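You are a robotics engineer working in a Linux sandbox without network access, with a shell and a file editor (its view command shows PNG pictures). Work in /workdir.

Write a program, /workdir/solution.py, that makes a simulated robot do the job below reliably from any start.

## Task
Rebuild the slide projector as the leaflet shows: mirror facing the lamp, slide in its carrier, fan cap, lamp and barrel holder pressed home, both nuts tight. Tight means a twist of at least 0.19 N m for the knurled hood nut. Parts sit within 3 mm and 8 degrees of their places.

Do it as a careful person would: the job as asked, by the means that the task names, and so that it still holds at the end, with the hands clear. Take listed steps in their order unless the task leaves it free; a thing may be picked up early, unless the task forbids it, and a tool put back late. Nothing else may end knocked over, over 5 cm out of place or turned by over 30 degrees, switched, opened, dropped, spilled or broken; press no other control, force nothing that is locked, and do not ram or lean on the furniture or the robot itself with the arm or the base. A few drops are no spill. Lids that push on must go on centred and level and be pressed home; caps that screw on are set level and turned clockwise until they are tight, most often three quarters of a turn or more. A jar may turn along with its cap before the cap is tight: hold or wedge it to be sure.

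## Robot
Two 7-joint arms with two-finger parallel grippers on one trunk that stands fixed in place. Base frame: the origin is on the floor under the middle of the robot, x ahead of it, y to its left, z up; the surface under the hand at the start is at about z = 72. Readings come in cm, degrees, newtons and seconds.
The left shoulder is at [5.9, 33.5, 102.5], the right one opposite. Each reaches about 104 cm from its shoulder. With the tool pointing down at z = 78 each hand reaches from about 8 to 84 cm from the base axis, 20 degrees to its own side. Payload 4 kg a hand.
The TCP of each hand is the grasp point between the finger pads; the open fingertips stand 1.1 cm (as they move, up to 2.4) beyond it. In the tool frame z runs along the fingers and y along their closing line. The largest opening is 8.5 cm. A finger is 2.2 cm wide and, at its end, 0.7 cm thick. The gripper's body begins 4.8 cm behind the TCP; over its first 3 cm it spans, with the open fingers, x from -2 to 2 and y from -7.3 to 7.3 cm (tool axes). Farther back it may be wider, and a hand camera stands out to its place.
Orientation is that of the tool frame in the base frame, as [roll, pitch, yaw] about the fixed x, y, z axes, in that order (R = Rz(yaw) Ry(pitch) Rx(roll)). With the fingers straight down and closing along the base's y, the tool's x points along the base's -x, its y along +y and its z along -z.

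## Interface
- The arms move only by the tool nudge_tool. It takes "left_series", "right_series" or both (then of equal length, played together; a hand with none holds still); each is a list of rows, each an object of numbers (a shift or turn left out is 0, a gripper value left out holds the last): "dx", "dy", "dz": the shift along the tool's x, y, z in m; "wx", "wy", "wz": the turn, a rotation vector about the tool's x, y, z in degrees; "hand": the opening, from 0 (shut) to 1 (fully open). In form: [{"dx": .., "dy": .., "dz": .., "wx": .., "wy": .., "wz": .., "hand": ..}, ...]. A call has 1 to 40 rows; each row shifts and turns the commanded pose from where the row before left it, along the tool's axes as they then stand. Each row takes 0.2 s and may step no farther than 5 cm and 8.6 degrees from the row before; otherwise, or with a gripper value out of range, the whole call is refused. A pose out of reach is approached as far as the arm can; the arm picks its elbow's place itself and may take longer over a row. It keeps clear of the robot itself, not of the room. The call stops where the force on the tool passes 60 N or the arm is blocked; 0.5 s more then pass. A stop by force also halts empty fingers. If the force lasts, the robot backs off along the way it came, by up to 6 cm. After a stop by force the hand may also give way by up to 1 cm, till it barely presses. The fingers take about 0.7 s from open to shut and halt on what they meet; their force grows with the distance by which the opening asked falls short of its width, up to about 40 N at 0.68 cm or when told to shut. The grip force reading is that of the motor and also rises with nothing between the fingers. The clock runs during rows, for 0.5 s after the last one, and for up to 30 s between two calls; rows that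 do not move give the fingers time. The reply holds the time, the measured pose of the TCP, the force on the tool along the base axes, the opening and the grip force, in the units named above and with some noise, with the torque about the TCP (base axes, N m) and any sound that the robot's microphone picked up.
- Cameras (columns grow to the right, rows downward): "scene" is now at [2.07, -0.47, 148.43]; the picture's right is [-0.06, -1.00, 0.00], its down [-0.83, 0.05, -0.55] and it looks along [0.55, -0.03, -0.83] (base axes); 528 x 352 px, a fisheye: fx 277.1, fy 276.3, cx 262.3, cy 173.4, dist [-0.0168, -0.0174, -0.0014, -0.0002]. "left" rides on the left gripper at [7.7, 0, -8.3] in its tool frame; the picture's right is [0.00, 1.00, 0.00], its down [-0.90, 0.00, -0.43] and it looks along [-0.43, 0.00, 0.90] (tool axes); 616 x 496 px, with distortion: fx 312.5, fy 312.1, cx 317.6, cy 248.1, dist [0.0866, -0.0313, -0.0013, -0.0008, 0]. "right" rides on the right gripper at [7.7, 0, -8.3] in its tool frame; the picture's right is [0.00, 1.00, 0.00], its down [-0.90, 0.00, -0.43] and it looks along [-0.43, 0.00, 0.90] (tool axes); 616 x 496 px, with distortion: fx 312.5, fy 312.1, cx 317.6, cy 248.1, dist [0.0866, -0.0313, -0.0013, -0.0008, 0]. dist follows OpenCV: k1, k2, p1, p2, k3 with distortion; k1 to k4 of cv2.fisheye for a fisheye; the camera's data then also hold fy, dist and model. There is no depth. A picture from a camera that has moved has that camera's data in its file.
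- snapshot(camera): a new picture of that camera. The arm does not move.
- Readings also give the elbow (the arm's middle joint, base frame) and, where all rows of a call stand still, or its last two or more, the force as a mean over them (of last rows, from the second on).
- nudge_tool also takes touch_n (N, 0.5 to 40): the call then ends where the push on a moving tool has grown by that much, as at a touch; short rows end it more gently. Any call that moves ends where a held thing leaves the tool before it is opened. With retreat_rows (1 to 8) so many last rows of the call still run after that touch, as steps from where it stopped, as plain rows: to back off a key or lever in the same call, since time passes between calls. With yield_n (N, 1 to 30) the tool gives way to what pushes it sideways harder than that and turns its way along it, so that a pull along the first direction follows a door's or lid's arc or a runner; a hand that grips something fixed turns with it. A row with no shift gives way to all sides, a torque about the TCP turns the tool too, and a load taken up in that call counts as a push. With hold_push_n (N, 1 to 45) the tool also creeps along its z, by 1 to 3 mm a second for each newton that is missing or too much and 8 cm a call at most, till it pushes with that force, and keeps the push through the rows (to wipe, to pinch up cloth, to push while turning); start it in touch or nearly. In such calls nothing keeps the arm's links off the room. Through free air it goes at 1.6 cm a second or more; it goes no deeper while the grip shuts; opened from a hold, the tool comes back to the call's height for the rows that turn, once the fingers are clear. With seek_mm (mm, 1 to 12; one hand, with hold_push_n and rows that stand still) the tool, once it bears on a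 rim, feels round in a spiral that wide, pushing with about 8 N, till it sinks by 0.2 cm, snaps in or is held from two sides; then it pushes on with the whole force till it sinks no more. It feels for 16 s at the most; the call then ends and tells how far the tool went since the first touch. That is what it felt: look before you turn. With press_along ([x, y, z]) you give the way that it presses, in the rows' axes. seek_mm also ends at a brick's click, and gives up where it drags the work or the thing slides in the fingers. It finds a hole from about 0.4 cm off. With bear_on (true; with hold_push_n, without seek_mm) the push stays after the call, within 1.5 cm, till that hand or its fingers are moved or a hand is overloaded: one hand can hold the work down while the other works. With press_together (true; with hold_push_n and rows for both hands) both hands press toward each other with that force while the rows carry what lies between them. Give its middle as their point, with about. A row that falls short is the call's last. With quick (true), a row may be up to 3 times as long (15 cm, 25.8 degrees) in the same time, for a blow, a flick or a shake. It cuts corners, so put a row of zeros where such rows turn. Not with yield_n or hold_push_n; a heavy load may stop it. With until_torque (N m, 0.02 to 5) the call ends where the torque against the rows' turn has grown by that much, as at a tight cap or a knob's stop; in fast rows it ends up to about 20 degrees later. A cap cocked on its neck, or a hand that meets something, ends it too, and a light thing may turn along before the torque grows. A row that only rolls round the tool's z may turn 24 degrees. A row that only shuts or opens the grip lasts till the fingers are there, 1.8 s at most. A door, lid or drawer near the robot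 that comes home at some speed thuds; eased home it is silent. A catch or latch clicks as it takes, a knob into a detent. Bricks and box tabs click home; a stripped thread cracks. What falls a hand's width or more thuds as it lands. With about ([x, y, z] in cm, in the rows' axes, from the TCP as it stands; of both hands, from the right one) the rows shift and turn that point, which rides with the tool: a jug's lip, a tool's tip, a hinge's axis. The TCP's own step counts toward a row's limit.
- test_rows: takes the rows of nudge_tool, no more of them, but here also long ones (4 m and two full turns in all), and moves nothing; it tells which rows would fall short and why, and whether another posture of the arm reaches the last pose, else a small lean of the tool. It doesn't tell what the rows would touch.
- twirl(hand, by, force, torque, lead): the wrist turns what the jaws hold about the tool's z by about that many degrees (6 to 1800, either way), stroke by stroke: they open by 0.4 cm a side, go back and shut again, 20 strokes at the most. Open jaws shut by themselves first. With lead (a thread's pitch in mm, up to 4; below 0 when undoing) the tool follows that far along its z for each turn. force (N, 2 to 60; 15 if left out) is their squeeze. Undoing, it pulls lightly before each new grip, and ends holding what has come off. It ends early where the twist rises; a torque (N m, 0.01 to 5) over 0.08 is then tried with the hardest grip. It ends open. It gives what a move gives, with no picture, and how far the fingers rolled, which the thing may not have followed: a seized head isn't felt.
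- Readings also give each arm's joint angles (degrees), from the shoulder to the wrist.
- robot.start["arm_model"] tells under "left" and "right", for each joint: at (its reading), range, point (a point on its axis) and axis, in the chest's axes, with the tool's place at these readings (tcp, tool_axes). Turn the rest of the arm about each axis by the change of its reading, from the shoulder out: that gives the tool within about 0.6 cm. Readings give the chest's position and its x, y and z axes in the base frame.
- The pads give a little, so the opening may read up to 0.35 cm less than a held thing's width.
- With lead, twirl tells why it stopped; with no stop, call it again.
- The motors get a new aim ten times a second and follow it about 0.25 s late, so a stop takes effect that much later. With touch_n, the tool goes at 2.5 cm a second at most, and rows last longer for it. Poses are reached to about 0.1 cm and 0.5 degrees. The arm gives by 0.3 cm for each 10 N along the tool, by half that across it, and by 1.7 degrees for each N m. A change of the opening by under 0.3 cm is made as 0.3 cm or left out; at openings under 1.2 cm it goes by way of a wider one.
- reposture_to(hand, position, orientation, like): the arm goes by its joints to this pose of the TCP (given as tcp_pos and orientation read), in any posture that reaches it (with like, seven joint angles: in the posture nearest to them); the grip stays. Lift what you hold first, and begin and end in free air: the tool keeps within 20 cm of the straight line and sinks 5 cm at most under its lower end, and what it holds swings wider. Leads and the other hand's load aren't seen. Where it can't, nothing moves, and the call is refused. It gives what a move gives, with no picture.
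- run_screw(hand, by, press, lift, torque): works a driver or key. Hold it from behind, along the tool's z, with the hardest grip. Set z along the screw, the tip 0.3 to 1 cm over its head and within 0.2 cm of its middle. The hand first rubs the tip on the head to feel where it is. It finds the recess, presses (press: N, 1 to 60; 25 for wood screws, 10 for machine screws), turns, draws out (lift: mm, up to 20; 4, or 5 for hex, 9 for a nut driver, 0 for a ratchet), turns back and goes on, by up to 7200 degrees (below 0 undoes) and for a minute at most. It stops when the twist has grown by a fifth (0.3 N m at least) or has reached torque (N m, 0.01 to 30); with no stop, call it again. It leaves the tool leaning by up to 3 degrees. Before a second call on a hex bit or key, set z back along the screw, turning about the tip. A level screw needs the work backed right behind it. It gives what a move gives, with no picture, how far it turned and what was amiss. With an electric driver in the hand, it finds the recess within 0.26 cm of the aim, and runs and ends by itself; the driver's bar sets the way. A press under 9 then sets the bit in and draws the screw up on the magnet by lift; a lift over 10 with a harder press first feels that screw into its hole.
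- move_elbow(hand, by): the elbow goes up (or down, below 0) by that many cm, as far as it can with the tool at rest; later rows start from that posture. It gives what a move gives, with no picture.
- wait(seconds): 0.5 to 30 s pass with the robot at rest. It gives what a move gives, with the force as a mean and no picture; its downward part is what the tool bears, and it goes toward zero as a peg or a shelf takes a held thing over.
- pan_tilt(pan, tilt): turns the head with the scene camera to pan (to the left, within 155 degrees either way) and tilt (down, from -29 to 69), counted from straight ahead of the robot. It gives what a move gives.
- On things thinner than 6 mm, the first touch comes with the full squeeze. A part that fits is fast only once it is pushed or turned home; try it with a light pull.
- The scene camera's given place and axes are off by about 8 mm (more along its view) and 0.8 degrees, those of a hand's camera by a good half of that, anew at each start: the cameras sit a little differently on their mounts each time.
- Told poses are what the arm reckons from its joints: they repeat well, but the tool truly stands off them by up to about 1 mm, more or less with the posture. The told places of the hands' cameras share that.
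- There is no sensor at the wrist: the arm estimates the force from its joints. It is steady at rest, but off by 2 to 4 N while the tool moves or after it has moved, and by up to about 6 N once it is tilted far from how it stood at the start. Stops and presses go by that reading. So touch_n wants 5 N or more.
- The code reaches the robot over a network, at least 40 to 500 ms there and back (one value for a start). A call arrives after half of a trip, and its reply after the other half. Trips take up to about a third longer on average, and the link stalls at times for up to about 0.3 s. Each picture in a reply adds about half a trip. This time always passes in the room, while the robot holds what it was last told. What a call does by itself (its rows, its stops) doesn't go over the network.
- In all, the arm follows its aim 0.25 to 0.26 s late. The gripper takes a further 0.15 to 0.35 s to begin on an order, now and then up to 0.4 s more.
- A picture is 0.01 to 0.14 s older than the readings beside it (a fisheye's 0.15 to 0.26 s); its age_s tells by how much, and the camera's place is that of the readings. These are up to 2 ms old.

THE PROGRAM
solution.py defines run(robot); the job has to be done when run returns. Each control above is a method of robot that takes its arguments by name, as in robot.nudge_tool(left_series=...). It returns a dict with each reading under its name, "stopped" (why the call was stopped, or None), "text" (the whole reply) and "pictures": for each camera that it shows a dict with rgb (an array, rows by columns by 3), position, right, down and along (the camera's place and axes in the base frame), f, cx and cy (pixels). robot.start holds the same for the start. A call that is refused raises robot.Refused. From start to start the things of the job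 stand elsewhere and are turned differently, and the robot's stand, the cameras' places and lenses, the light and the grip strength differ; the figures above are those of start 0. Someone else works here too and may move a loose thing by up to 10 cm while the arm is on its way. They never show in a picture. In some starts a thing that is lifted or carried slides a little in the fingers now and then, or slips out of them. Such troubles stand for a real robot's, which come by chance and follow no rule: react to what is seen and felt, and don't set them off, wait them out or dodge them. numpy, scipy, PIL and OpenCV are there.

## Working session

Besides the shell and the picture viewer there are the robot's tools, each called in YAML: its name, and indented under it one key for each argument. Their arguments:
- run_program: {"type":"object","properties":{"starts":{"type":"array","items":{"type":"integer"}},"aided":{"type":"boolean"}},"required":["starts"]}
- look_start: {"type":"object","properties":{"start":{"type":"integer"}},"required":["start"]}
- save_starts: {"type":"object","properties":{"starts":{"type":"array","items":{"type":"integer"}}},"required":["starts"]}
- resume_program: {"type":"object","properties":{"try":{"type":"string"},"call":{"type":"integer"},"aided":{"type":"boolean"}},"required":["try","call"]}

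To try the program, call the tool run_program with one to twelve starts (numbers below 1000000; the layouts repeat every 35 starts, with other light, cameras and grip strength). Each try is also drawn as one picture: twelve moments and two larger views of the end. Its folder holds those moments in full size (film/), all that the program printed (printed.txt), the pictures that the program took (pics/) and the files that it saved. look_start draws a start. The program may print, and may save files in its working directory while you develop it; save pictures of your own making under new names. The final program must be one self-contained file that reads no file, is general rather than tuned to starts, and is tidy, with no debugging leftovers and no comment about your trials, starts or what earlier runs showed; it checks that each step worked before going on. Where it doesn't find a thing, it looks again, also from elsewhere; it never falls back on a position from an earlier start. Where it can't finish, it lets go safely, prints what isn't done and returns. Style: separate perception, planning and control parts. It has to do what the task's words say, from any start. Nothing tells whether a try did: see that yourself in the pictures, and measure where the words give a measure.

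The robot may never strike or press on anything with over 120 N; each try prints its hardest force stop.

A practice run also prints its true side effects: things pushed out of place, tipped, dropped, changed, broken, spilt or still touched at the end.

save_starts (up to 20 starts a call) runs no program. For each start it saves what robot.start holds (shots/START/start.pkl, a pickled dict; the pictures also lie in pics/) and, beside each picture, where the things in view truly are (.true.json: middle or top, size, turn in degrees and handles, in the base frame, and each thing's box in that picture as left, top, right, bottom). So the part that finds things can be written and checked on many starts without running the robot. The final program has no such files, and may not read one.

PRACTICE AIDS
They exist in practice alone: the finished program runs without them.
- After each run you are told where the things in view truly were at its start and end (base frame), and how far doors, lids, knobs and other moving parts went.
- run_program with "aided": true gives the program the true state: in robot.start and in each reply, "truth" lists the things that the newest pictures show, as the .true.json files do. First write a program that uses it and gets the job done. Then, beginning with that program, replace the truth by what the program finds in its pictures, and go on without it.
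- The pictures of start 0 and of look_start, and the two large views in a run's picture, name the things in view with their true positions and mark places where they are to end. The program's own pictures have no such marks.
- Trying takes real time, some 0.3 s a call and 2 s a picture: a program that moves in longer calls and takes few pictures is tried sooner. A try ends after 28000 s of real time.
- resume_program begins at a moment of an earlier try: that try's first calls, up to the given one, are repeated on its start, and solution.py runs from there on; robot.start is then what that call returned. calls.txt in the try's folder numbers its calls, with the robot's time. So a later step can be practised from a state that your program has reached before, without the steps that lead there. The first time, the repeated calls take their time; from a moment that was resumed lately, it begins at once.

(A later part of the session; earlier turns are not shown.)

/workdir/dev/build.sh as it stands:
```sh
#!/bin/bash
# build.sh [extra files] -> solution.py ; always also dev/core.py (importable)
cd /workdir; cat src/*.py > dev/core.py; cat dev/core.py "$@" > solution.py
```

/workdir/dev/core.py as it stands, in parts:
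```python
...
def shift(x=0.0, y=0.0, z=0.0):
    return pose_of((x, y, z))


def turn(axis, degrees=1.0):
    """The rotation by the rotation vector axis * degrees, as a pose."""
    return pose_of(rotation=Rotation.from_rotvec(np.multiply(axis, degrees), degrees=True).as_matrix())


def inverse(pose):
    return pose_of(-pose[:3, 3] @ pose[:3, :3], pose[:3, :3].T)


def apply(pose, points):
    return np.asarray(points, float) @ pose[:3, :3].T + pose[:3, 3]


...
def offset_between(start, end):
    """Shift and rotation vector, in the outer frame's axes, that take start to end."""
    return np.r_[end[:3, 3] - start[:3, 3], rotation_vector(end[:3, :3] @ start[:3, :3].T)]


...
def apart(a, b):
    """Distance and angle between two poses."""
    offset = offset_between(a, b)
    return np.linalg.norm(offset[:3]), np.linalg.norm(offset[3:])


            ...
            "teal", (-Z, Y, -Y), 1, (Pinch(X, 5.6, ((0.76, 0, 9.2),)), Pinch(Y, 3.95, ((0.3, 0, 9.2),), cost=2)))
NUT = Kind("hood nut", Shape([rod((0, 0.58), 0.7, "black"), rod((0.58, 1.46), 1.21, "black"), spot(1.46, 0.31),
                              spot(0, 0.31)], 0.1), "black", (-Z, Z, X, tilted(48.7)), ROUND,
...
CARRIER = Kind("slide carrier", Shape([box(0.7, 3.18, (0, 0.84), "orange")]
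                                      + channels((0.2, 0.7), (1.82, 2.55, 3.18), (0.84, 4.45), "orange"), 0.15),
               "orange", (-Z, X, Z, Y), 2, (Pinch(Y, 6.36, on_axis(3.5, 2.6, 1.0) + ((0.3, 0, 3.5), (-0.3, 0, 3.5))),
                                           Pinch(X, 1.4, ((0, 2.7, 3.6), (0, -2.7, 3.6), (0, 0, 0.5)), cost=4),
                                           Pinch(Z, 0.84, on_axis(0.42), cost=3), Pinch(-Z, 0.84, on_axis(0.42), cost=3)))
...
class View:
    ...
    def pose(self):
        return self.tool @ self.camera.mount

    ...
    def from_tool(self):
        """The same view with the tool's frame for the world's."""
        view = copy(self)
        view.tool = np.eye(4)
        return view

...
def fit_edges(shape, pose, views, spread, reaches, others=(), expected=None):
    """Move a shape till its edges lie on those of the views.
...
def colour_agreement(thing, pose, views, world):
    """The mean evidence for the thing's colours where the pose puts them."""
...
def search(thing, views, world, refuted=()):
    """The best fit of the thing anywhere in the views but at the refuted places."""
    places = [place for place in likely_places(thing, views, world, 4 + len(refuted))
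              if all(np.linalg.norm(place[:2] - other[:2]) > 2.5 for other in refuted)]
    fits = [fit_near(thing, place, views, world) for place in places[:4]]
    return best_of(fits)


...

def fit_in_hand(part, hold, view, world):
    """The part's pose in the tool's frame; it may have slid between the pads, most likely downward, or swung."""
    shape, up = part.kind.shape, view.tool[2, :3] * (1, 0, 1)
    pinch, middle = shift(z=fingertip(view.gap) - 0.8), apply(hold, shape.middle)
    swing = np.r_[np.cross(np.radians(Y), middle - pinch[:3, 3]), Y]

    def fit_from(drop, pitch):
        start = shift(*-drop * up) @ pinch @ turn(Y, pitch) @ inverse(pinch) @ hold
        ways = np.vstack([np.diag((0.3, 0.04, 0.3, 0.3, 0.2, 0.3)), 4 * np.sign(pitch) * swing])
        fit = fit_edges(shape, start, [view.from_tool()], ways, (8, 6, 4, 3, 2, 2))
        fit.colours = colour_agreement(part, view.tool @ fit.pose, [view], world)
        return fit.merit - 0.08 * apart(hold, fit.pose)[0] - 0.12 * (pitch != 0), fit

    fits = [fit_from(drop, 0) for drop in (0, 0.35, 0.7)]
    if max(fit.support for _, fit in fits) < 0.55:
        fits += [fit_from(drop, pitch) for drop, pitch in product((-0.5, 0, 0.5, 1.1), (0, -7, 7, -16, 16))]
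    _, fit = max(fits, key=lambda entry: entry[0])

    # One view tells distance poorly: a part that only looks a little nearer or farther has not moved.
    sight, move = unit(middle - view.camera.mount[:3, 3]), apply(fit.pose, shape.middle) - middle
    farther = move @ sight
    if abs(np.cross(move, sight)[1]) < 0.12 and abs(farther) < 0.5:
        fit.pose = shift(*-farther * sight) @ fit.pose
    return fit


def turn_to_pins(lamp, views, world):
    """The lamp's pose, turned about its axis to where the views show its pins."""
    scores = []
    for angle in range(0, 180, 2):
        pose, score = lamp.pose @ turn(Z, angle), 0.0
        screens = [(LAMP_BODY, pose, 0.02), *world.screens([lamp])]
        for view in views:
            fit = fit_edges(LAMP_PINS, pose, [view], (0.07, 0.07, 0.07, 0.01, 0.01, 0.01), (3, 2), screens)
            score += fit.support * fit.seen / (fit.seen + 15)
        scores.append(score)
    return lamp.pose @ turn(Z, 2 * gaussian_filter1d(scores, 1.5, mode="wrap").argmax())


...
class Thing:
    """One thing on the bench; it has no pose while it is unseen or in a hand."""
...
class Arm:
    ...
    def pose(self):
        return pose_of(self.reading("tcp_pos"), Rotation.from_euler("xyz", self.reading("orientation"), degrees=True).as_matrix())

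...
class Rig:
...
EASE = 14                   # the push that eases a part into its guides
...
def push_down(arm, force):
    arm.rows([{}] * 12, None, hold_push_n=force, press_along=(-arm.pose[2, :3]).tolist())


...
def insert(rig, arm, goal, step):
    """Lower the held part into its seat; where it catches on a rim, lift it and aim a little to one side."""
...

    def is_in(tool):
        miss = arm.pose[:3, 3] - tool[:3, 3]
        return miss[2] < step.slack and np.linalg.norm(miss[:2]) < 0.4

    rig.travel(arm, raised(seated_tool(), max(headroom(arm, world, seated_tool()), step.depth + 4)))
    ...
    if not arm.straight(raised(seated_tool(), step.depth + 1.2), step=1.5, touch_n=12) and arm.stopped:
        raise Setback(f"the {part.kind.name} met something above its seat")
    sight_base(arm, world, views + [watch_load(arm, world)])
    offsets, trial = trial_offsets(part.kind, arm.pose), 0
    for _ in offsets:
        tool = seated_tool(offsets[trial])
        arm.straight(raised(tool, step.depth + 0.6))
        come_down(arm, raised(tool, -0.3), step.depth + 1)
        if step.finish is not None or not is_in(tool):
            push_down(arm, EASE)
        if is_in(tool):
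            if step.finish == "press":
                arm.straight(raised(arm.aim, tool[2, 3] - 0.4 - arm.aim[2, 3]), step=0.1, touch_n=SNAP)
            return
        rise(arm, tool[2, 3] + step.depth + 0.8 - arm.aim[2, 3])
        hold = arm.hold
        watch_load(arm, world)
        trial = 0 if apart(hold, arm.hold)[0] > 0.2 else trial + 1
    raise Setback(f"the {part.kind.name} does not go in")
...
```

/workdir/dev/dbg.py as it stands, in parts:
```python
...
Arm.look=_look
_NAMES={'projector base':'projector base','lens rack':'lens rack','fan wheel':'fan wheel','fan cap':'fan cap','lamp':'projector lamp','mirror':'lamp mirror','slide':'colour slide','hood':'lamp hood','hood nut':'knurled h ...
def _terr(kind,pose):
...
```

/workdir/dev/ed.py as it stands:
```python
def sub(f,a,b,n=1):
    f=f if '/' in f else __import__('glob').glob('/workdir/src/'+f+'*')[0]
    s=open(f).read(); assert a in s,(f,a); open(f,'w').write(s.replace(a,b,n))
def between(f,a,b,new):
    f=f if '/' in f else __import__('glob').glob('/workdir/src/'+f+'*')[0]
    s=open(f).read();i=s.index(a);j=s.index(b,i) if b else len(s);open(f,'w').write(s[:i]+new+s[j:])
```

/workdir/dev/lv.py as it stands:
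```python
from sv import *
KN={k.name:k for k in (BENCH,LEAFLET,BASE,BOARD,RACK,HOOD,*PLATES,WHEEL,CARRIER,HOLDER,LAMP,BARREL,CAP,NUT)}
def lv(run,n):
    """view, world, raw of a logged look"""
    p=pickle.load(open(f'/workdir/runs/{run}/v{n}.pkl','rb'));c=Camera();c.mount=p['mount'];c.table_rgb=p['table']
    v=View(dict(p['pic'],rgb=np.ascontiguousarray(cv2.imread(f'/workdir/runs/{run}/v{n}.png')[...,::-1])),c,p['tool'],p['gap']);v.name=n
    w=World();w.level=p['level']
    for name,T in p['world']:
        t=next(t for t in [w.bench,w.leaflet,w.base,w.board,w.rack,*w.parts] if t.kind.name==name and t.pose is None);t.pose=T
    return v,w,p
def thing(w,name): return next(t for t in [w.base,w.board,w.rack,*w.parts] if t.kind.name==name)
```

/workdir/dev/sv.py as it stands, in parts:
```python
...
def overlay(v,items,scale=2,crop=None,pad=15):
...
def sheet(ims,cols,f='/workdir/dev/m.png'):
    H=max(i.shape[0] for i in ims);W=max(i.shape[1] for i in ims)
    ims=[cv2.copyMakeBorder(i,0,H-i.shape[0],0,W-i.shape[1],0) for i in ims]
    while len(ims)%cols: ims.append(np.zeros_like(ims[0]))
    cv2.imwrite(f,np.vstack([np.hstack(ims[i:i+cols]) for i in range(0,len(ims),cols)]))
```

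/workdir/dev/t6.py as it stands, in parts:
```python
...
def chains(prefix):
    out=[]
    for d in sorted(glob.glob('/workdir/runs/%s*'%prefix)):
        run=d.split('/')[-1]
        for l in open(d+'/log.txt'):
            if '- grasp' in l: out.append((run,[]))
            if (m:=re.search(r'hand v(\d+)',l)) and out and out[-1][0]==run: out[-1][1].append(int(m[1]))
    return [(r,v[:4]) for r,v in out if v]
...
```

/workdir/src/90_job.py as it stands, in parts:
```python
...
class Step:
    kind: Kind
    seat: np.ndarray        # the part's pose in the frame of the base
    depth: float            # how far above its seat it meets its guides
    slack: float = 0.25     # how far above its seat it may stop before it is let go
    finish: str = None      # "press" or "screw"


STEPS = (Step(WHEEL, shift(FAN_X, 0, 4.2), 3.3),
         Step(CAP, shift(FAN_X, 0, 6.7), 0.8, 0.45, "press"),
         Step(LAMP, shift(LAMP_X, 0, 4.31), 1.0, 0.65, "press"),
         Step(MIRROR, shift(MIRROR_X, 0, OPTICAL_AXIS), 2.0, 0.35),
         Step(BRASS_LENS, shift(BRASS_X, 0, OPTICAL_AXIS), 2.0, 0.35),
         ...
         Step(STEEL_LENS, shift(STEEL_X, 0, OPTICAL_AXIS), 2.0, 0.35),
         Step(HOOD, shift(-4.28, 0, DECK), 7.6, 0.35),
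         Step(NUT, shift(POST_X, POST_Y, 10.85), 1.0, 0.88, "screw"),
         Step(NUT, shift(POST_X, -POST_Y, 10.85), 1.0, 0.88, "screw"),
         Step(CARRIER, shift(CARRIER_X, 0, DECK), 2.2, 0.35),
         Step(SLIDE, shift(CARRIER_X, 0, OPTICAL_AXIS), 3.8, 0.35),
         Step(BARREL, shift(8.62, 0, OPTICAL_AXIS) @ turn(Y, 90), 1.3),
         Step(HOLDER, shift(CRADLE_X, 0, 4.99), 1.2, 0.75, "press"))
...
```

```bash
cd /workdir/dev; cat > t.py <<'E'
from lv import *
ims=[]
for n in (494,497,503):
    v,w,raw=lv('027_start28',n);part=Thing(CARRIER);hold=raw['hold'];up=v.tool[2,:3]*(1,0,1)
    for drop in (0,.35,.7):
        st=shift(*-drop*up)@hold
        f=fit_edges(CARRIER.shape,st,[v.from_tool()],np.diag((0.3,0.04,0.3,0.3,0.2,0.3)),(8,6,4,3,2,2))
        f.colours=colour_agreement(part,v.tool@f.pose,[v],w)
        print(n,drop,'%.2f %d %.2f m %.2f'%(f.support,f.seen,f.colours,f.merit),offset_between(hold,f.pose).round(2))
    ims.append(overlay(v,[(CARRIER.shape,v.tool@hold)],crop=450,pad=40));ims.append(overlay(v,[(CARRIER.shape,v.tool@f.pose)],crop=450,pad=40))
sheet(ims,2)
E
python t.py
```

```text
494 0 0.79 1202 0.36 m 0.64 [-0.06  0.    0.08  0.05 -0.06 -0.02]
494 0.35 0.79 1163 0.36 m 0.64 [-0.06  0.    0.08  0.04 -0.06 -0.02]
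494 0.7 0.46 1126 0.31 m 0.36 [-0.04  0.    0.78  0.07  0.08  0.01]
497 0 0.35 1201 -0.56 m 0.00 [-0.03  0.    0.04 -0.03  0.11  0.04]
497 0.35 0.37 1163 -0.58 m 0.00 [-0.06  0.    0.41  0.01 -0.11  0.02]
497 0.7 0.44 1126 -0.55 m 0.00 [-0.06  0.    0.68 -0.06 -0.04  0.09]
503 0 0.20 1201 -0.70 m 0.00 [-0.25  0.05  0.26  0.06  0.01  0.05]
503 0.35 0.19 1163 -0.71 m 0.00 [-0.24  0.04  0.55  0.11 -0.   -0.02]
503 0.7 0.24 1126 -0.71 m 0.00 [-0.07  0.01  0.68 -0.07 -0.02  0.1 ]
```

View /workdir/dev/m.png

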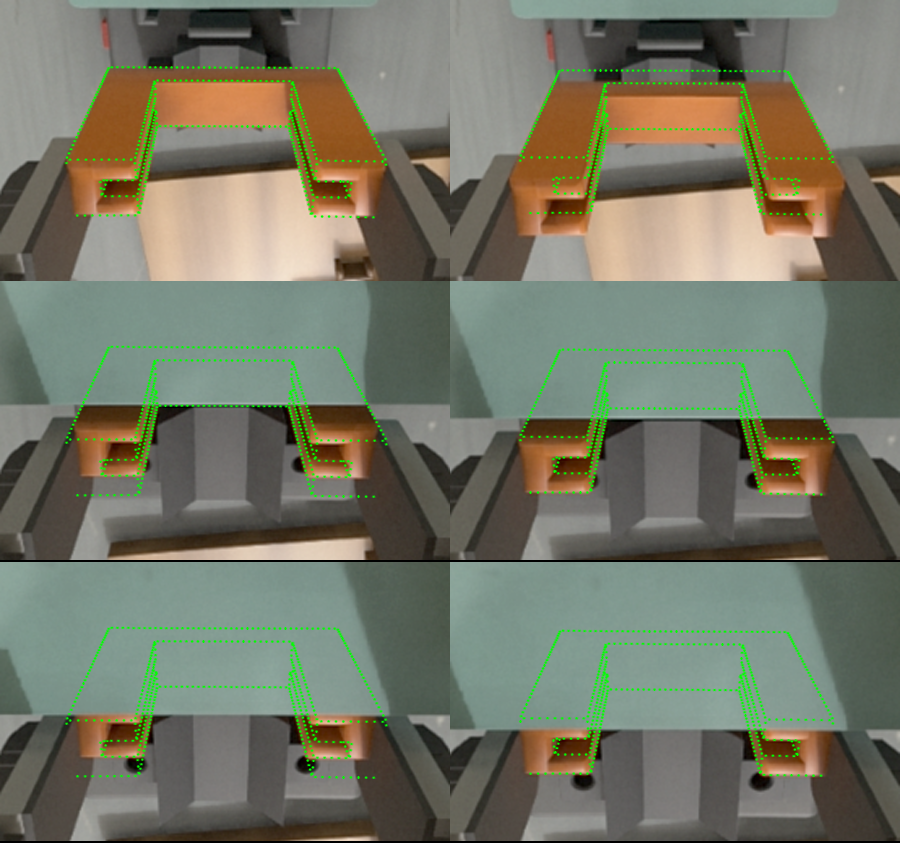

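```bash
cd /workdir; cp -r src dev/src_027; cp dev/core.py dev/core_027.py; python - <<'E'
import sys; sys.path.insert(0,'dev')
from ed import *
sub('40','''    swing = np.r_[np.cross(np.radians(Y), middle - pinch[:3, 3]), Y]
''','''    swing = np.r_[np.cross(np.radians(Y), middle - pinch[:3, 3]), Y]
    screens = [(other, inverse(view.tool) @ pose, margin) for other, pose, margin in world.screens()]
''')
sub('40','''ways, (8, 6, 4, 3, 2, 2))
        fit.colours = colour_agreement(part, view.tool @ fit.pose, [view], world)
        return fit.merit - 0.08 * apart(hold, fit.pose)[0] - 0.12 * (pitch != 0), fit''','''ways, (8, 6, 4, 3, 2, 2), screens)
        colours = colour_agreement(part, view.tool @ fit.pose, [view], world)
        return fit.support + 0.7 * colours - 0.1 * apart(hold, fit.pose)[0] - 0.15 * (pitch != 0), fit''')
E
dev/build.sh dev/dbg.py; cd dev; cat > t14.py <<'E'
from lv import *
import re,collections,core,types
old=types.ModuleType('old');src=open('core_027.py').read();i=src.index('def fit_in_hand');j=src.index('def turn_to_pins')
ns=dict(vars(core));exec(src[i:j],ns);old=ns['fit_in_hand']
NM={'lamp':'projector lamp','mirror':'lamp mirror','slide':'colour slide','hood':'lamp hood','hood nut':'knurled hood nut'}
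R=collections.defaultdict(list)
for f in sorted(glob.glob('/workdir/runs/%s/log.txt'%sys.argv[1])):
    run=f.split('/')[3]
    for m in re.finditer(r'hand v(\d+) ',open(f).read()):
        v,w,raw=lv(run,int(m[1]));part=Thing(KN[raw['load']]);hold=raw['hold']
        tr=[np.array(x['centre']) for x in raw['truth'] or [] if x['name']==NM.get(raw['load'],raw['load'])]
        out=[]
        for fn in (old,fit_in_hand):
            ft=fn(part,hold,v,w);out.append((ft.pose if ft.support>.35 else hold,ft.support))
        c=[apply(v.tool@h,part.kind.shape.middle) for h,_ in out]
        e=[min(tr,key=lambda t:np.linalg.norm(t-x))-x if tr else np.full(3,np.nan) for x in c]
        R[raw['load']].append([np.linalg.norm(x) for x in e]+[s for _,s in out])
        d,a=apart(out[0][0],out[1][0])
        if d>.12 or a>2.5: print(run,m[1],raw['load'],'d %.2f a %.1f'%(d,a),'old',e[0].round(2),'%.2f'%out[0][1],'new',e[1].round(2),'%.2f'%out[1][1],flush=True)
for k,L in R.items():
    A=np.array(L);print('%-18s'%k,len(A),'err mean',np.nanmean(A[:,:2],0).round(3),'n>.3',(A[:,:2]>.3).sum(0),'sup min',A[:,2:].min(0).round(2))
E
export OMP_NUM_THREADS=1 OPENBLAS_NUM_THREADS=1; (python t14.py '02[34]*' > o1.txt &  python t14.py '02[67]*' > o2.txt; wait); cat o1.txt o2.txt
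```

```text
023_start15 650 barrel holder d 0.22 a 5.5 old [-0.03 -0.01  0.07] 0.52 new [-0.04 -0.02  0.23] 0.65
fan wheel          61 err mean [0.076 0.076] n>.3 [0 0] sup min [0.44 0.46]
fan cap            60 err mean [0.085 0.085] n>.3 [0 0] sup min [0.51 0.51]
lamp               157 err mean [0.097 0.097] n>.3 [1 1] sup min [0.52 0.55]
mirror             57 err mean [0.117 0.118] n>.3 [0 0] sup min [0.57 0.57]
brass-framed lens  57 err mean [0.076 0.076] n>.3 [0 0] sup min [0.68 0.68]
green heat filter  57 err mean [0.08 0.08] n>.3 [0 0] sup min [0.53 0.53]
steel-framed lens  57 err mean [0.084 0.084] n>.3 [0 0] sup min [0.57 0.57]
hood               58 err mean [0.101 0.101] n>.3 [0 0] sup min [0.56 0.56]
hood nut           138 err mean [0.089 0.089] n>.3 [0 0] sup min [0.51 0.51]
slide carrier      80 err mean [0.138 0.138] n>.3 [9 9] sup min [0.45 0.56]
slide              82 err mean [0.099 0.1  ] n>.3 [0 0] sup min [0.66 0.66]
lens barrel        57 err mean [0.099 0.099] n>.3 [0 0] sup min [0.53 0.53]
barrel holder      102 err mean [0.119 0.12 ] n>.3 [3 3] sup min [0.52 0.54]
027_start2 521 slide carrier d 0.44 a 0.2 old [0.02 0.08 0.04] 0.40 new [0.02 0.07 0.48] 0.63
027_start28 497 slide carrier d 0.68 a 0.1 old [ 0.02 -0.02 -0.63] 0.35 new [0.02 0.04 0.05] 0.81
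027_start28 503 slide carrier d 0.69 a 0.1 old [ 0.02 -0.   -0.58] 0.20 new [0.02 0.06 0.1 ] 0.73
027_start28 509 slide carrier d 0.69 a 0.1 old [ 0.05  0.02 -0.59] 0.20 new [0.05 0.08 0.09] 0.75
027_start28 515 slide carrier d 0.65 a 0.0 old [-0.05  0.02 -0.56] 0.19 new [-0.06  0.08  0.09] 0.74
027_start28 521 slide carrier d 0.68 a 0.1 old [-0.02  0.02 -0.55] 0.20 new [-0.02  0.08  0.13] 0.73
027_start28 527 slide carrier d 0.65 a 0.1 old [-0.02  0.03 -0.64] 0.18 new [-0.03  0.07  0.  ] 0.71
027_start28 533 slide carrier d 0.65 a 0.1 old [-0.04  0.   -0.59] 0.19 new [-0.04  0.04  0.06] 0.76
027_start28 539 slide carrier d 0.65 a 0.1 old [-0.04  0.03 -0.59] 0.19 new [-0.04  0.07  0.06] 0.73
027_start28 545 slide carrier d 0.64 a 0.1 old [-0.    0.08 -0.58] 0.20 new [-0.01  0.11  0.05] 0.74
027_start28 551 slide carrier d 0.63 a 0.1 old [-0.    0.03 -0.55] 0.20 new [-0.01  0.06  0.08] 0.70
027_start28 557 slide carrier d 0.67 a 0.1 old [-0.05  0.05 -0.52] 0.18 new [-0.05  0.09  0.15] 0.70
027_start28 563 slide carrier d 0.70 a 0.0 old [ 0.01  0.   -0.6 ] 0.20 new [0.01 0.09 0.09] 0.66
027_start28 569 slide carrier d 0.66 a 0.1 old [-0.03  0.03 -0.58] 0.23 new [-0.04  0.08  0.08] 0.63
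027_start28 575 slide carrier d 0.66 a 0.1 old [-0.02  0.02 -0.58] 0.21 new [-0.03  0.07  0.08] 0.73
027_start28 581 slide carrier d 0.66 a 0.1 old [ 0.01  0.07 -0.56] 0.20 new [0.01 0.13 0.1 ] 0.73
027_start28 587 slide carrier d 0.66 a 0.0 old [ 0.01  0.01 -0.52] 0.19 new [0.   0.09 0.14] 0.60
fan wheel          66 err mean [0.081 0.081] n>.3 [0 0] sup min [0.43 0.45]
fan cap            68 err mean [0.074 0.074] n>.3 [0 0] sup min [0.5 0.5]
lamp               133 err mean [0.093 0.093] n>.3 [0 0] sup min [0.53 0.53]
mirror             66 err mean [0.128 0.128] n>.3 [0 0] sup min [0.52 0.52]
brass-framed lens  67 err mean [0.07 0.07] n>.3 [0 0] sup min [0.69 0.69]
green heat filter  66 err mean [0.079 0.079] n>.3 [0 0] sup min [0.53 0.53]
steel-framed lens  66 err mean [2.158 2.158] n>.3 [6 6] sup min [0.29 0.34]
hood               63 err mean [0.105 0.105] n>.3 [0 0] sup min [0.55 0.55]
hood nut           156 err mean [0.079 0.079] n>.3 [0 0] sup min [0.56 0.56]
slide carrier      79 err mean [0.192 0.105] n>.3 [16  1] sup min [0.18 0.58]
slide              75 err mean [0.147 0.147] n>.3 [13 13] sup min [0.63 0.63]
lens barrel        57 err mean [0.101 0.101] n>.3 [0 0] sup min [0.5 0.5]
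barrel holder      77 err mean [0.094 0.093] n>.3 [0 0] sup min [0.45 0.53]
```

```bash
cd /workdir/dev; cat > t.py <<'E'
from lv import *
import re
for f in sorted(glob.glob('/workdir/runs/02[3467]*/log.txt')):
    run=f.split('/')[3];kind=''
    for l in open(f):
        m=re.search(r'== (.*) real',l)
        if m: kind=m[1]
        m=re.search(r'hand v(\d+) .*true-fit \[(.*)\]',l)
        if m and np.linalg.norm(np.array(m[2].split(),float))>.3 and run not in('027_start28','026_start28','026_start29','026_start31'): print(run,kind,l.strip()[:150])
ims=[]
for n in (518,521):
    v,w,raw=lv('027_start2',n);part=Thing(CARRIER);hold=raw['hold'];up=v.tool[2,:3]*(1,0,1)
    screens = [(other, inverse(v.tool) @ pose, margin) for other, pose, margin in w.screens()]
    for drop in (0,.35,.7):
        st=shift(*-drop*up)@hold
        f=fit_edges(CARRIER.shape,st,[v.from_tool()],np.diag((0.3,0.04,0.3,0.3,0.2,0.3)),(8,6,4,3,2,2),screens)
        f.colours=colour_agreement(part,v.tool@f.pose,[v],w)
        print(n,drop,'%.2f %d %.2f m %.2f'%(f.support,f.seen,f.colours,f.merit),offset_between(hold,f.pose).round(2))
    ims.append(overlay(v,[(CARRIER.shape,v.tool@hold)],crop=550,pad=40));ims.append(overlay(v,[(CARRIER.shape,v.tool@fit_in_hand(part,hold,v,w).pose)],crop=550,pad=40))
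sheet(ims,2)
E
python t.py
```

```text
023_start15 barrel holder [676 1890]   hand v676 sup 0.65 seen 978 col 0.18 ft 1.0 m 0.42 [-0.02 -0.   -0.   -0.17 -0.24 -0.17] true-fit [-0.04 -0.24  0.2 ]
023_start15 barrel holder [694 1922]   hand v694 sup 0.65 seen 961 col 0.17 ft 1.0 m 0.41 [ 0.02 -0.    0.01  0.2   0.28  0.17] true-fit [ 0.04 -0.24  0.21]
023_start3 slide carrier [571 1364]   hand v571 sup 0.68 seen 1204 col 0.18 ft 1.0 m 0.44 [ 0.35  0.02 -0.01 -0.28  6.26 -0.42] true-fit [ 0.04  0.12 -0.43]
023_start3 slide carrier [577 1373]   hand v577 sup 0.65 seen 1213 col 0.23 ft 1.0 m 0.45 [ 0.03 -0.02  0.04  0.17  0.26 -0.32] true-fit [-0.02  0.16 -0.34]
023_start3 slide carrier [583 1380]   hand v583 sup 0.66 seen 1212 col 0.20 ft 1.0 m 0.44 [-0.12  0.02  0.01 -0.31 -1.9   0.24] true-fit [ 0.01  0.09 -0.36]
023_start3 slide carrier [589 1388]   hand v589 sup 0.69 seen 1200 col 0.18 ft 1.0 m 0.45 [ 0.05  0.   -0.04 -0.12  1.38 -0.17] true-fit [-0.05  0.05 -0.32]
023_start3 slide carrier [595 1395]   hand v595 sup 0.68 seen 1182 col 0.20 ft 1.0 m 0.45 [-0.22  0.    0.01 -0.04 -3.69 -0.02] true-fit [-0.01  0.04 -0.32]
023_start3 slide carrier [601 1402]   hand v601 sup 0.66 seen 1180 col 0.23 ft 1.0 m 0.46 [-0.13  0.01 -0.02 -0.21 -1.81 -0.08] true-fit [-0.05  0.04 -0.33]
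023_start3 slide carrier [607 1409]   hand v607 sup 0.70 seen 1139 col 0.24 ft 1.0 m 0.49 [-0.23  0.01 -0.08 -0.2  -3.09 -0.03] true-fit [-0.    0.04 -0.34]
023_start3 slide carrier [613 1416]   hand v613 sup 0.70 seen 1139 col 0.20 ft 1.0 m 0.46 [-0.16 -0.   -0.06  0.14 -2.36  0.08] true-fit [-0.04 -0.04 -0.34]
023_start3 slide carrier [625 1432]   hand v625 sup 0.64 seen 1150 col 0.20 ft 1.0 m 0.42 [ 0.02  0.   -0.    0.01  0.36 -0.16] true-fit [-0.07  0.03 -0.3 ]
023_start3 slide carrier [631 1440]   hand v631 sup 0.66 seen 1154 col 0.21 ft 1.0 m 0.45 [-0.2   0.02 -0.07 -0.38 -3.08  0.05] true-fit [ 0.02 -0.08 -0.36]
023_start3 slide carrier [643 1455]   hand v643 sup 0.64 seen 1159 col 0.23 ft 1.0 m 0.45 [-0.12  0.01 -0.05 -0.31 -1.94 -0.23] true-fit [ 0.02 -0.06 -0.36]
023_start3 slide carrier [661 1476]   hand v661 sup 0.82 seen 1011 col 0.29 ft 1.0 m 0.61 [-0.54 -0.04  0.48  1.14 -6.8   0.39] true-fit [-0.02 -0.14  0.31]
023_start3 slide carrier [666 1484]   hand v666 sup 0.80 seen 988 col 0.29 ft 1.0 m 0.60 [-0.01 -0.03 -0.02  0.35 -0.49  0.49] true-fit [-0.11 -0.12  0.27]
023_start4 slide [546 1367]   hand v546 sup 0.62 seen 624 col 0.49 ft 1.0 m 0.56 [ 0.1  -0.    0.04 -0.08  2.83 -0.12] true-fit [ 0.02  0.22 -0.51]
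023_start4 slide [549 1370]   hand v549 sup 0.63 seen 635 col 0.63 ft 1.0 m 0.63 [ 0.   -0.    0.01  0.02  0.53  0.04] true-fit [-0.08  0.21 -0.42]
023_start4 slide [555 1378]   hand v555 sup 0.62 seen 637 col 0.54 ft 1.0 m 0.59 [-0.03  0.    0.01  0.03 -0.61 -0.05] true-fit [ 0.05  0.14 -0.39]
023_start4 slide [561 1385]   hand v561 sup 0.61 seen 634 col 0.56 ft 1.0 m 0.60 [-0.01 -0.    0.01 -0.01 -0.11  0.01] true-fit [ 0.02  0.13 -0.37]
023_start4 slide [567 1392]   hand v567 sup 0.62 seen 633 col 0.51 ft 1.0 m 0.57 [-0.02  0.    0.01 -0.04 -0.41 -0.05] true-fit [-0.03  0.16 -0.37]
023_start4 slide [573 1400]   hand v573 sup 0.62 seen 631 col 0.52 ft 1.0 m 0.57 [-0.01  0.    0.01  0.01 -0.2   0.06] true-fit [-0.04  0.13 -0.39]
023_start4 slide [579 1407]   hand v579 sup 0.63 seen 630 col 0.50 ft 1.0 m 0.57 [-0.02  0.    0.01 -0.   -0.32  0.01] true-fit [ 0.03  0.18 -0.4 ]
023_start4 slide [585 1414]   hand v585 sup 0.62 seen 628 col 0.51 ft 1.0 m 0.58 [-0.01  0.    0.01  0.03 -0.12  0.03] true-fit [ 0.02  0.11 -0.37]
023_start4 slide [591 1422]   hand v591 sup 0.62 seen 628 col 0.47 ft 1.0 m 0.55 [-0.01  0.    0.01 -0.03 -0.16 -0.08] true-fit [-0.03  0.16 -0.36]
023_start4 slide [597 1429]   hand v597 sup 0.62 seen 627 col 0.46 ft 1.0 m 0.54 [-0.02 -0.    0.01 -0.03 -0.4   0.01] true-fit [-0.02  0.07 -0.37]
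023_start7 lamp [154 346]   hand v154 sup 0.72 seen 447 col 0.40 ft 1.0 m 0.57 [ 0.01 -0.02  0.15  0.04 -1.86 -0.05] true-fit [-0.08  0.22 -0.29]
023_start7 lamp [157 350]   hand v157 sup 0.78 seen 433 col 0.39 ft 1.0 m 0.61 [-0.    0.01  0.    0.    0.02 -0.06] true-fit [-0.13  0.22 -0.28]
518 0 0.78 1136 0.28 m 0.58 [-0.04 -0.    0.04  0.05 -0.18  0.02]
518 0.35 0.78 1102 0.29 m 0.58 [-0.05 -0.    0.05  0.05 -0.18  0.02]
518 0.7 0.47 1070 0.30 m 0.36 [-0.03 -0.    0.55  0.02  0.02  0.04]
521 0 0.61 741 -0.57 m 0.00 [-0.05  0.01 -0.03 -0.1  -0.11  0.2 ]
521 0.35 0.63 605 -0.55 m 0.00 [-0.04  0.    0.41  0.01 -0.02  0.02]
521 0.7 0.62 539 -0.58 m 0.00 [-0.05 -0.    0.59  0.02 -0.01  0.02]
```

View /workdir/dev/m.png

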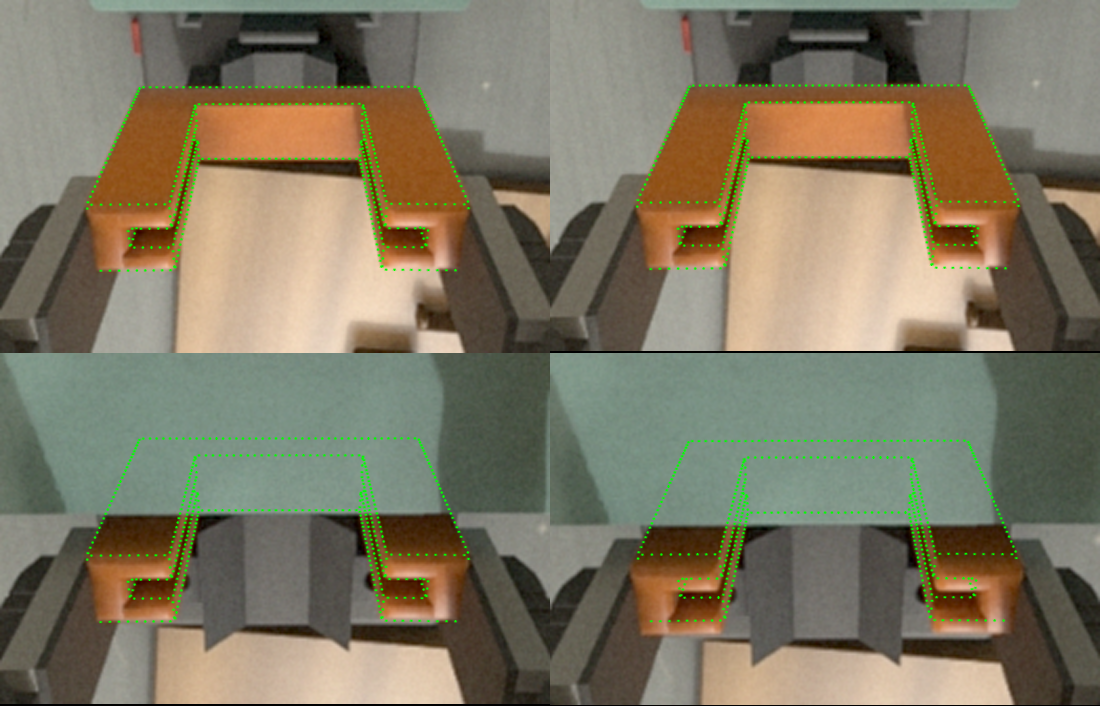

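```bash
cd /workdir; python - <<'E'
import sys; sys.path.insert(0,'dev')
from ed import *
sub('80','''    def is_in(tool):
        miss = arm.pose[:3, 3] - tool[:3, 3]
        return miss[2] < step.slack and np.linalg.norm(miss[:2]) < 0.4
''','''    def is_in(tool, slack):
        miss = arm.pose[:3, 3] - tool[:3, 3]
        return miss[2] < slack and np.linalg.norm(miss[:2]) < 0.4
''')
sub('80','''not is_in(tool):
            push_down(arm, EASE)
        if is_in(tool):''','''not is_in(tool, 0.3):
            push_down(arm, EASE)
        if is_in(tool, step.slack):''')
s=open('src/90_job.py').read()
s=s.replace("    slack: float = 0.25     # how far","    slack: float            # how far")
s=s.replace("4.2), 3.3)","4.2), 3.3, 0.9)").replace("2.0, 0.35)","2.0, 0.9)").replace("2.2, 0.35)","2.2, 0.9)").replace("3.8, 0.35)","3.8, 0.9)").replace("turn(Y, 90), 1.3)","turn(Y, 90), 1.3, 0.25)").replace("7.6, 0.35)","7.6, 0.45)")
open('src/90_job.py','w').write(s)
E
sed -n 6,32p src/90_job.py; dev/build.sh dev/dbg.py; cat dev/drops.py; cd dev; python drops.py 023 024 026 027; python ins.py 027
```

```text
@dataclass(frozen=True, eq=False)
class Step:
    kind: Kind
    seat: np.ndarray        # the part's pose in the frame of the base
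    depth: float            # how far above its seat it meets its guides
    slack: float            # how far above its seat it may stop before it is let go
    finish: str = None      # "press" or "screw"


STEPS = (Step(WHEEL, shift(FAN_X, 0, 4.2), 3.3, 0.9),
         Step(CAP, shift(FAN_X, 0, 6.7), 0.8, 0.45, "press"),
         Step(LAMP, shift(LAMP_X, 0, 4.31), 1.0, 0.65, "press"),
         Step(MIRROR, shift(MIRROR_X, 0, OPTICAL_AXIS), 2.0, 0.9),
         Step(BRASS_LENS, shift(BRASS_X, 0, OPTICAL_AXIS), 2.0, 0.9),
         Step(GREEN_FILTER, shift(GREEN_X, 0, OPTICAL_AXIS), 2.0, 0.9),
         Step(STEEL_LENS, shift(STEEL_X, 0, OPTICAL_AXIS), 2.0, 0.9),
         Step(HOOD, shift(-4.28, 0, DECK), 7.6, 0.45),
         Step(NUT, shift(POST_X, POST_Y, 10.85), 1.0, 0.88, "screw"),
         Step(NUT, shift(POST_X, -POST_Y, 10.85), 1.0, 0.88, "screw"),
         Step(CARRIER, shift(CARRIER_X, 0, DECK), 2.2, 0.9),
         Step(SLIDE, shift(CARRIER_X, 0, OPTICAL_AXIS), 3.8, 0.9),
         Step(BARREL, shift(8.62, 0, OPTICAL_AXIS) @ turn(Y, 90), 1.3, 0.25),
         Step(HOLDER, shift(CRADLE_X, 0, 4.99), 1.2, 0.75, "press"))
MOST_MOVES, MOST_SETBACKS = 22, 10      # for one step


import glob,re,sys,collections
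tot=collections.Counter()
for f in sorted(sum((glob.glob(f'/workdir/runs/{p}*/log.txt') for p in sys.argv[1:]),[])):
    kind=plan=None;lost=False
    for l in open(f):
        m=re.search(r'== (.*) real',l)
        if m: kind=m[1]
        if ' plan ' in l: plan=re.sub(r'np.float64|\'','',l.split(' plan ')[1].strip());lost=False;tot[kind]+=1
        if not lost and ('left the tool' in l or 'not in the fingers' in l):
            lost=True;print(f.split('/')[3],l.split(']')[0][1:],kind,plan,'|',' '.join(l.split(']')[1].split()[:3]))
print(tot)
023_start13 64 156 fan wheel True (right, (1.5), (1.6), lean 0 cam +0.0 hd 45, lean 0 cam -0.0 hd 0) | r repost 0
023_start15 438 1201 hood nut True (right, (2.0), (2.4), lean 0 cam +0.0 hd -179, lean 0 cam -0.0 hd 60) | r repost 0
023_start15 779 2080 barrel holder True (right, (6.7), (6.36), lean 45 cam +0.7 hd -87, lean 45 cam -0.7 hd -90) | r repost 0
023_start7 490 1178 hood nut False (right, (3.5), (2.4), lean 15 cam +0.3 hd 90, lean 26 cam -0.4 hd -90) | r repost 0
024_start11 632 1573 barrel holder True (right, (7.7), (6.36), lean 30 cam +0.5 hd 0, lean 60 cam -0.9 hd -90) | r repost 0
024_start11 653 1615 barrel holder True (right, (7.5), (6.36), lean 30 cam +0.5 hd -13, lean 60 cam -0.9 hd -90) | r repost 0
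024_start11 677 1662 barrel holder False (left, (10.7), (6.36), lean 30 cam -0.5 hd -155, lean 60 cam +0.9 hd 90) | l repost 0
024_start20 597 1209 hood True (left, (0.6), (5.6), lean 0 cam -0.0 hd 1, lean 0 cam +0.0 hd -0) | l nudge_ 3
024_start20 850 2091 barrel holder True (right, (7.1), (6.36), lean 45 cam +0.7 hd -145, lean 45 cam -0.7 hd -90) | !! SETBACK the
024_start21 59 141 fan wheel True (left, (2.9), (1.6), lean 0 cam -0.0 hd -9, lean 0 cam -0.0 hd 0) | l nudge_ 3
026_start0 503 1287 slide carrier True (right, (2.0), (6.36), lean 0 cam +0.0 hd 1, lean 0 cam -0.0 hd 90) | r repost 0
026_start27 256 760 lamp True (right, (6.7), (2.3), lean 30 cam +0.5 hd -134, lean 60 cam -0.9 hd -50) | r nudge_ 3
026_start29 258 482 brass-framed lens True (left, (0.6), (5.0), lean 0 cam +0.0 hd -94, lean 0 cam +0.0 hd -90) | l nudge_ 2
026_start29 1153 2040 hood nut True (right, (0.8), (2.4), lean 0 cam -0.0 hd -30, lean 0 cam -0.0 hd 15) | r repost 0
026_start33 413 934 hood nut True (left, (1.3), (2.4), lean 0 cam -0.0 hd -75, lean 0 cam +0.0 hd -30) | !! SETBACK the
026_start33 529 1555 slide carrier True (right, (2.3), (6.36), lean 0 cam -0.0 hd -71, lean 0 cam -0.0 hd 90) | !! SETBACK the
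027_start1 94 197 fan cap True (left, (1.5), (1.6), lean 0 cam -0.0 hd -59, lean 0 cam -0.0 hd -30) | !! SETBACK the
027_start20 58 146 fan wheel True (left, (1.1), (1.6), lean 0 cam -0.0 hd -87, lean 0 cam -0.0 hd 0) | !! SETBACK the
027_start26 693 1787 barrel holder True (right, (6.6), (6.36), lean 30 cam +0.5 hd -180, lean 60 cam -0.9 hd -90) | r nudge_ 4
027_start28 589 1333 slide carrier True (right, (2.0), (6.36), lean 0 cam -0.0 hd 7, lean 0 cam -0.0 hd 90) | r nudge_ 6
Counter({'hood nut': 110, 'lamp': 83, 'barrel holder': 65, 'slide': 47, 'fan wheel': 45, 'slide carrier': 45, 'fan cap': 44, 'hood': 43, 'brass-framed lens': 42, 'mirror': 41, 'green heat filter': 41, 'steel-framed lens': 41, 'lens barrel': 39})
fan wheel | 1: e0.09,+0.13 z0.10 | 2: e0.06,+0.05 z0.05 | 20: e0.04,+0.01 z0.03 | 26: e0.11,-0.05 z-0.04 | 27: e0.11,+0.00 z-0.07 | 28: e0.02,+0.02 z-0.02 | 29: e0.14,+0.09 z-0.03 | 31: e0.06,+0.01 z-0.03 | 5: e0.01,+0.01 z-0.01 | 6: e0.04,+0.02 z0.02 | 9: e0.06,-0.02 z-0.03
fan cap | 1: e0.09,+0.08 z0.25 P14(0.02,-0.14)* | 10: e0.09,-0.04 z0.09 P14(0.03,-0.14)* | 2: e0.04,+0.05 z0.17 P14(0.01,-0.08)* | 20: e0.07,-0.09 z0.10 P14(0.03,-0.09)* | 26: e0.01,-0.01 z0.06 P14(0.02,-0.10)* | 27: e0.11,+0.04 z0.18 P14(0.01,-0.13)* | 28: e0.07,+0.11 z0.15 P14(0.03,-0.11)* | 29: e0.01,+0.05 z0.14 P14(0.05,-0.09)* | 31: e0.08,+0.06 z0.15 P14(0.07,-0.10)* | 5: e0.07,-0.08 z0.11 P14(0.04,-0.11)* | 6: e0.08,+0.09 z0.17 P14(0.04,-0.12)* | 9: e0.06,+0.01 z0.15 P14(0.03,-0.13)*
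lamp | 1: e0.05,+0.01 z0.86 P14(0.02,-0.21) | 2: e0.02,+0.05 z0.75 P14(0.03,-0.03) | 2: e0.01,+0.01 z0.90 P14(0.07,-0.24) | 2: e0.07,+0.02 z1.03 P14(0.04,-0.03) | 2: e0.05,+0.03 z1.05 P14(0.04,-0.07) | 2: e0.07,-0.01 z0.98 P14(0.09,-0.47) | 20: e0.09,-0.05 z0.50 P14(0.04,-0.16) | 26: e0.06,-0.13 z0.61 P14(0.01,-0.07) | 26: e0.07,-0.11 z0.60 P14(0.02,-0.18) | 27: e0.05,-0.06 z0.64 P14(0.07,-0.26) | 28: e0.09,+0.02 z1.05 P14(0.08,-0.11) | 28: e0.03,+0.01 z1.02 P14(0.09,-0.10) | 28: e0.02,-0.07 z0.97 P14(0.08,-0.01) | 28: e0.10,-0.07 z0.92 P14(0.04,-0.03) | 28: e0.04,-0.02 z1.00 P14(0.06,-0.51) | 29: e0.02,-0.09 z0.60 P14(0.01,-0.63)* | 31: e0.06,-0.03 z0.57 P14(0.02,-0.12) | 5: e0.06,-0.09 z0.63 P14(0.01,-0.26) | 6: e0.01,+0.05 z0.62 P14(0.03,-0.04) | 9: e0.09,-0.09 z0.83 P14(0.02,-0.23) | 9: e0.07,-0.04 z0.94 P14(0.06,-0.28) | 9: e0.02,-0.01 z1.03 P14(0.03,-0.22) | 9: e0.08,-0.02 z1.02 P14(0.04,-0.03) | 9: e0.06,-0.03 z1.02 P14(0.02,-0.21) | 9: e0.03,-0.09 z0.92 P14(0.09,-0.31) | 9: e0.04,+0.02 z1.03 P14(0.01,-0.05) | 9: e0.05,+0.01 z1.01 P14(0.04,-0.03) | 9: e0.06,-0.04 z1.04 P14(0.06,-0.20) | 9: e0.02,-0.06 z0.99 P14(0.06,-0.04) | 9: e0.07,+0.05 z1.04 P14(0.06,-0.03) | 9: e0.08,+0.02 z1.04 P14(0.03,-0.02) | 9: e0.07,-0.00 z1.03 P14(0.05,-0.02) | 9: e0.04,-0.01 z0.96 P14(0.07,-0.51)
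mirror | 1: e0.10,+0.12 z0.04 | 10: e0.13,+0.06 z-0.03 | 2: e0.15,+0.11 z0.03 | 20: e0.10,+0.15 z1.73 P14(0.02,-1.74) | 26: e0.08,+0.14 z0.03 | 27: e0.11,+0.14 z0.07 | 28: e0.09,+0.12 z0.01 | 29: e0.06,+0.06 z1.82 P14(0.01,-1.77) | 31: e0.09,+0.17 z1.75 P14(0.03,-1.73) | 5: e0.10,+0.09 z0.03 | 6: e0.07,+0.06 z-0.02 | 9: e0.15,+0.12 z0.02
brass-framed lens | 1: e0.06,-0.01 z0.01 | 10: e0.11,-0.13 z-0.14 | 2: e0.04,+0.06 z0.05 | 20: e0.06,-0.02 z-0.03 | 26: e0.04,-0.02 z-0.05 | 27: e0.07,+0.08 z0.07 | 28: e0.01,-0.00 z0.02 | 29: e0.04,-0.04 z0.00 | 31: e0.02,+0.01 z0.02 | 5: e0.04,+0.05 z0.03 | 6: e0.04,-0.06 z-0.05 | 9: e0.07,-0.01 z0.02
green heat filter | 1: e0.04,-0.01 z0.01 | 10: e0.14,-0.05 z-0.13 | 2: e0.09,+0.08 z0.01 | 20: e0.01,-0.03 z-0.03 | 26: e0.09,+0.03 z-0.04 | 27: e0.11,+0.10 z0.13 | 28: e0.02,-0.04 z-0.02 | 29: e0.02,-0.08 z-0.02 | 31: e0.04,-0.09 z-0.03 | 5: e0.06,-0.00 z0.06 | 6: e0.04,-0.05 z-0.03 | 9: e0.04,-0.06 z-0.06
steel-framed lens | 1: e0.09,-0.01 z0.03 | 10: e0.11,-0.09 z-0.10 | 2: e0.04,-0.05 z-0.05 | 20: e0.10,-0.01 z0.00 | 26: e0.11,-0.06 z-0.05 | 27: e0.07,-0.04 z0.03 | 28: e0.10,+0.17 z0.01 | 29: e0.06,-0.03 z-0.06 | 31: e0.03,+0.02 z-0.03 | 5: e0.03,-0.11 z-0.09 | 6: e0.04,-0.01 z0.01 | 9: e0.06,-0.06 z-0.07
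hood nut | 1: e0.01,+0.04 z0.74 P14(0.01,0.00) | 1: e0.08,+0.02 z0.68 P14(0.00,0.00) | 10: e0.12,-0.02 z0.67 P14(0.00,-0.02) | 10: e0.08,+0.10 z0.72 P14(0.01,-0.01) | 2: e0.02,+0.05 z0.70 P14(0.01,-0.01) | 2: e0.07,+0.11 z0.69 P14(0.01,0.00) | 20: e0.03,-0.00 z0.70 P14(0.00,0.00) | 20: e0.12,+0.09 z0.73 P14(0.01,0.00) | 26: e0.10,+0.03 z0.69 P14(0.01,0.00) | 26: e0.06,+0.01 z0.64 P14(0.00,0.00) | 27: e0.06,-0.02 z0.73 P14(0.04,-0.13) | 27: e0.10,+0.02 z0.76 P14(0.01,-0.01) | 28: e0.04,-0.05 z0.78 P14(0.01,-0.01) | 28: e0.05,+0.00 z0.84 P14(0.01,0.00) | 29: e0.03,-0.02 z0.70 P14(0.01,0.00) | 29: e0.04,+0.07 z0.74 P14(0.01,-0.01) | 31: e0.09,-0.06 z0.64 P14(0.01,-0.01) | 31: e0.03,+0.04 z0.74 P14(0.01,-0.01) | 5: e0.06,+0.02 z0.74 P14(0.01,0.00) | 5: e0.01,+0.06 z0.71 P14(0.01,-0.01) | 6: e0.04,-0.00 z0.70 P14(0.00,-0.01) | 6: e0.01,+0.03 z0.81 P14(0.01,-0.01) | 9: e0.05,-0.01 z0.65 P14(0.01,-0.01) | 9: e0.03,+0.07 z0.64 P14(0.00,0.00)
slide carrier | 1: e0.07,+0.12 z0.14 | 10: e0.13,-0.11 z-0.06 | 2: e0.08,+0.04 z0.12 | 20: e0.10,+0.02 z1.99 P14(0.06,-0.06) | 20: e0.10,+0.04 z0.09 | 26: e0.07,-0.06 z0.03 | 27: e0.13,+0.13 z0.17 | 28: e0.02,-0.63 z0.04 P14(0.01,-0.02) | 28: e0.06,-0.62 z0.01 P14(0.08,0.02) | 28: e0.08,-0.63 z0.03 P14(0.09,-0.04) | 28: e0.13,-0.61 z0.05 P14(0.01,-0.01) | 28: e0.06,-0.57 z0.08 P14(0.05,-0.02) | 28: e0.11,-0.68 z1.89 P14(0.04,-1.93) | 28: e0.06,-0.61 z0.02 P14(0.04,-0.01) | 28: e0.13,-0.63 z1.99 P14(0.04,-1.97) | 28: e0.15,-0.62 z0.04 P14(0.03,-0.02) | 28: e0.10,-0.59 z2.06 P14(0.06,-2.05) | 28: e0.10,-0.55 z0.12 P14(0.03,-0.03) | 28: e0.28,-0.39 z2.25 P14(0.07,-0.09) | 28: e0.08,-0.60 z1.19 P14(0.06,-1.17) | 28: e0.11,-0.62 z2.03 P14(0.01,-0.02) | 28: e0.11,-0.58 z2.11 P14(0.08,-2.07) | 28: e0.05,-0.05 z-0.00 | 29: e0.04,-0.05 z0.04 | 31: e0.04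,-0.03 z0.12 | 5: e0.06,-0.02 z0.13 | 6: e0.04,+0.02 z0.07
slide | 1: e0.04,-0.02 z-0.07 | 10: e0.11,-0.18 z-0.15 | 2: e0.05,-0.02 z-0.04 | 20: e0.11,-0.10 z-0.06 | 26: e0.03,-0.02 z-0.03 | 27: e0.05,+0.02 z0.07 | 28: e0.10,-0.16 z-0.08 | 29: e0.01,-0.04 z0.02 | 31: e0.03,-0.05 z-0.08 | 5: e0.06,-0.04 z0.01 | 6: e0.02,-0.04 z0.00 | 9: e0.03,-0.06 z-0.03
lens barrel | 1: e0.08,+0.01 z0.02 | 10: e0.14,-0.12 z-0.10 | 2: e0.06,-0.07 z-0.06 | 20: e0.09,-0.13 z-0.02 | 26: e0.10,-0.06 z-0.06 | 27: e0.14,-0.11 z-0.00 | 28: e0.06,-0.01 z-0.01 | 29: e0.09,-0.14 z-0.06 | 31: e0.08,-0.05 z-0.03 | 5: e0.04,-0.10 z-0.06 | 6: e0.03,-0.03 z-0.06 | 9: e0.08,+0.02 z0.03
barrel holder | 1: e0.08,+0.11 z0.69 P14(0.01,-0.08) | 10: e0.09,+0.04 z0.57 P14(0.05,-0.13) | 2: e0.11,+0.09 z0.70 P14(0.01,-0.11) | 20: e0.10,+0.01 z0.58 P14(0.04,-0.53)* | 26: e0.12,+0.00 z1.10 P14(0.02,-0.01) | 26: e0.11,+0.04 z0.60 P14(0.02,-0.20) | 27: e0.03,+0.04 z0.60 P14(0.03,-0.10) | 28: e0.18,+0.00 z1.14 P14(0.07,-0.57) | 29: e0.06,+0.01 z0.66 P14(0.02,-0.57)* | 31: e0.10,+0.03 z0.99 P14(0.02,-0.44) | 5: e0.04,+0.02 z0.60 P14(0.04,-0.15) | 6: e0.09,+0.03 z0.60 P14(0.02,-0.06) | 9: e0.09,+0.03 z0.64 P14(0.04,-0.14)
hood | 10: e0.14,-0.16 z-0.02 | 2: e0.04,-0.10 z0.04 | 20: e0.09,-0.05 z0.01 | 26: e0.07,-0.12 z-0.05 | 27: e0.12,+0.07 z0.15 | 28: e0.13,-0.07 z0.08 | 29: e0.03,-0.06 z0.05 | 31: e0.09,-0.14 z-0.04 | 5: e0.04,+0.02 z0.07 | 6: e0.06,-0.12 z0.01 | 9: e0.12,-0.07 z0.06
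```

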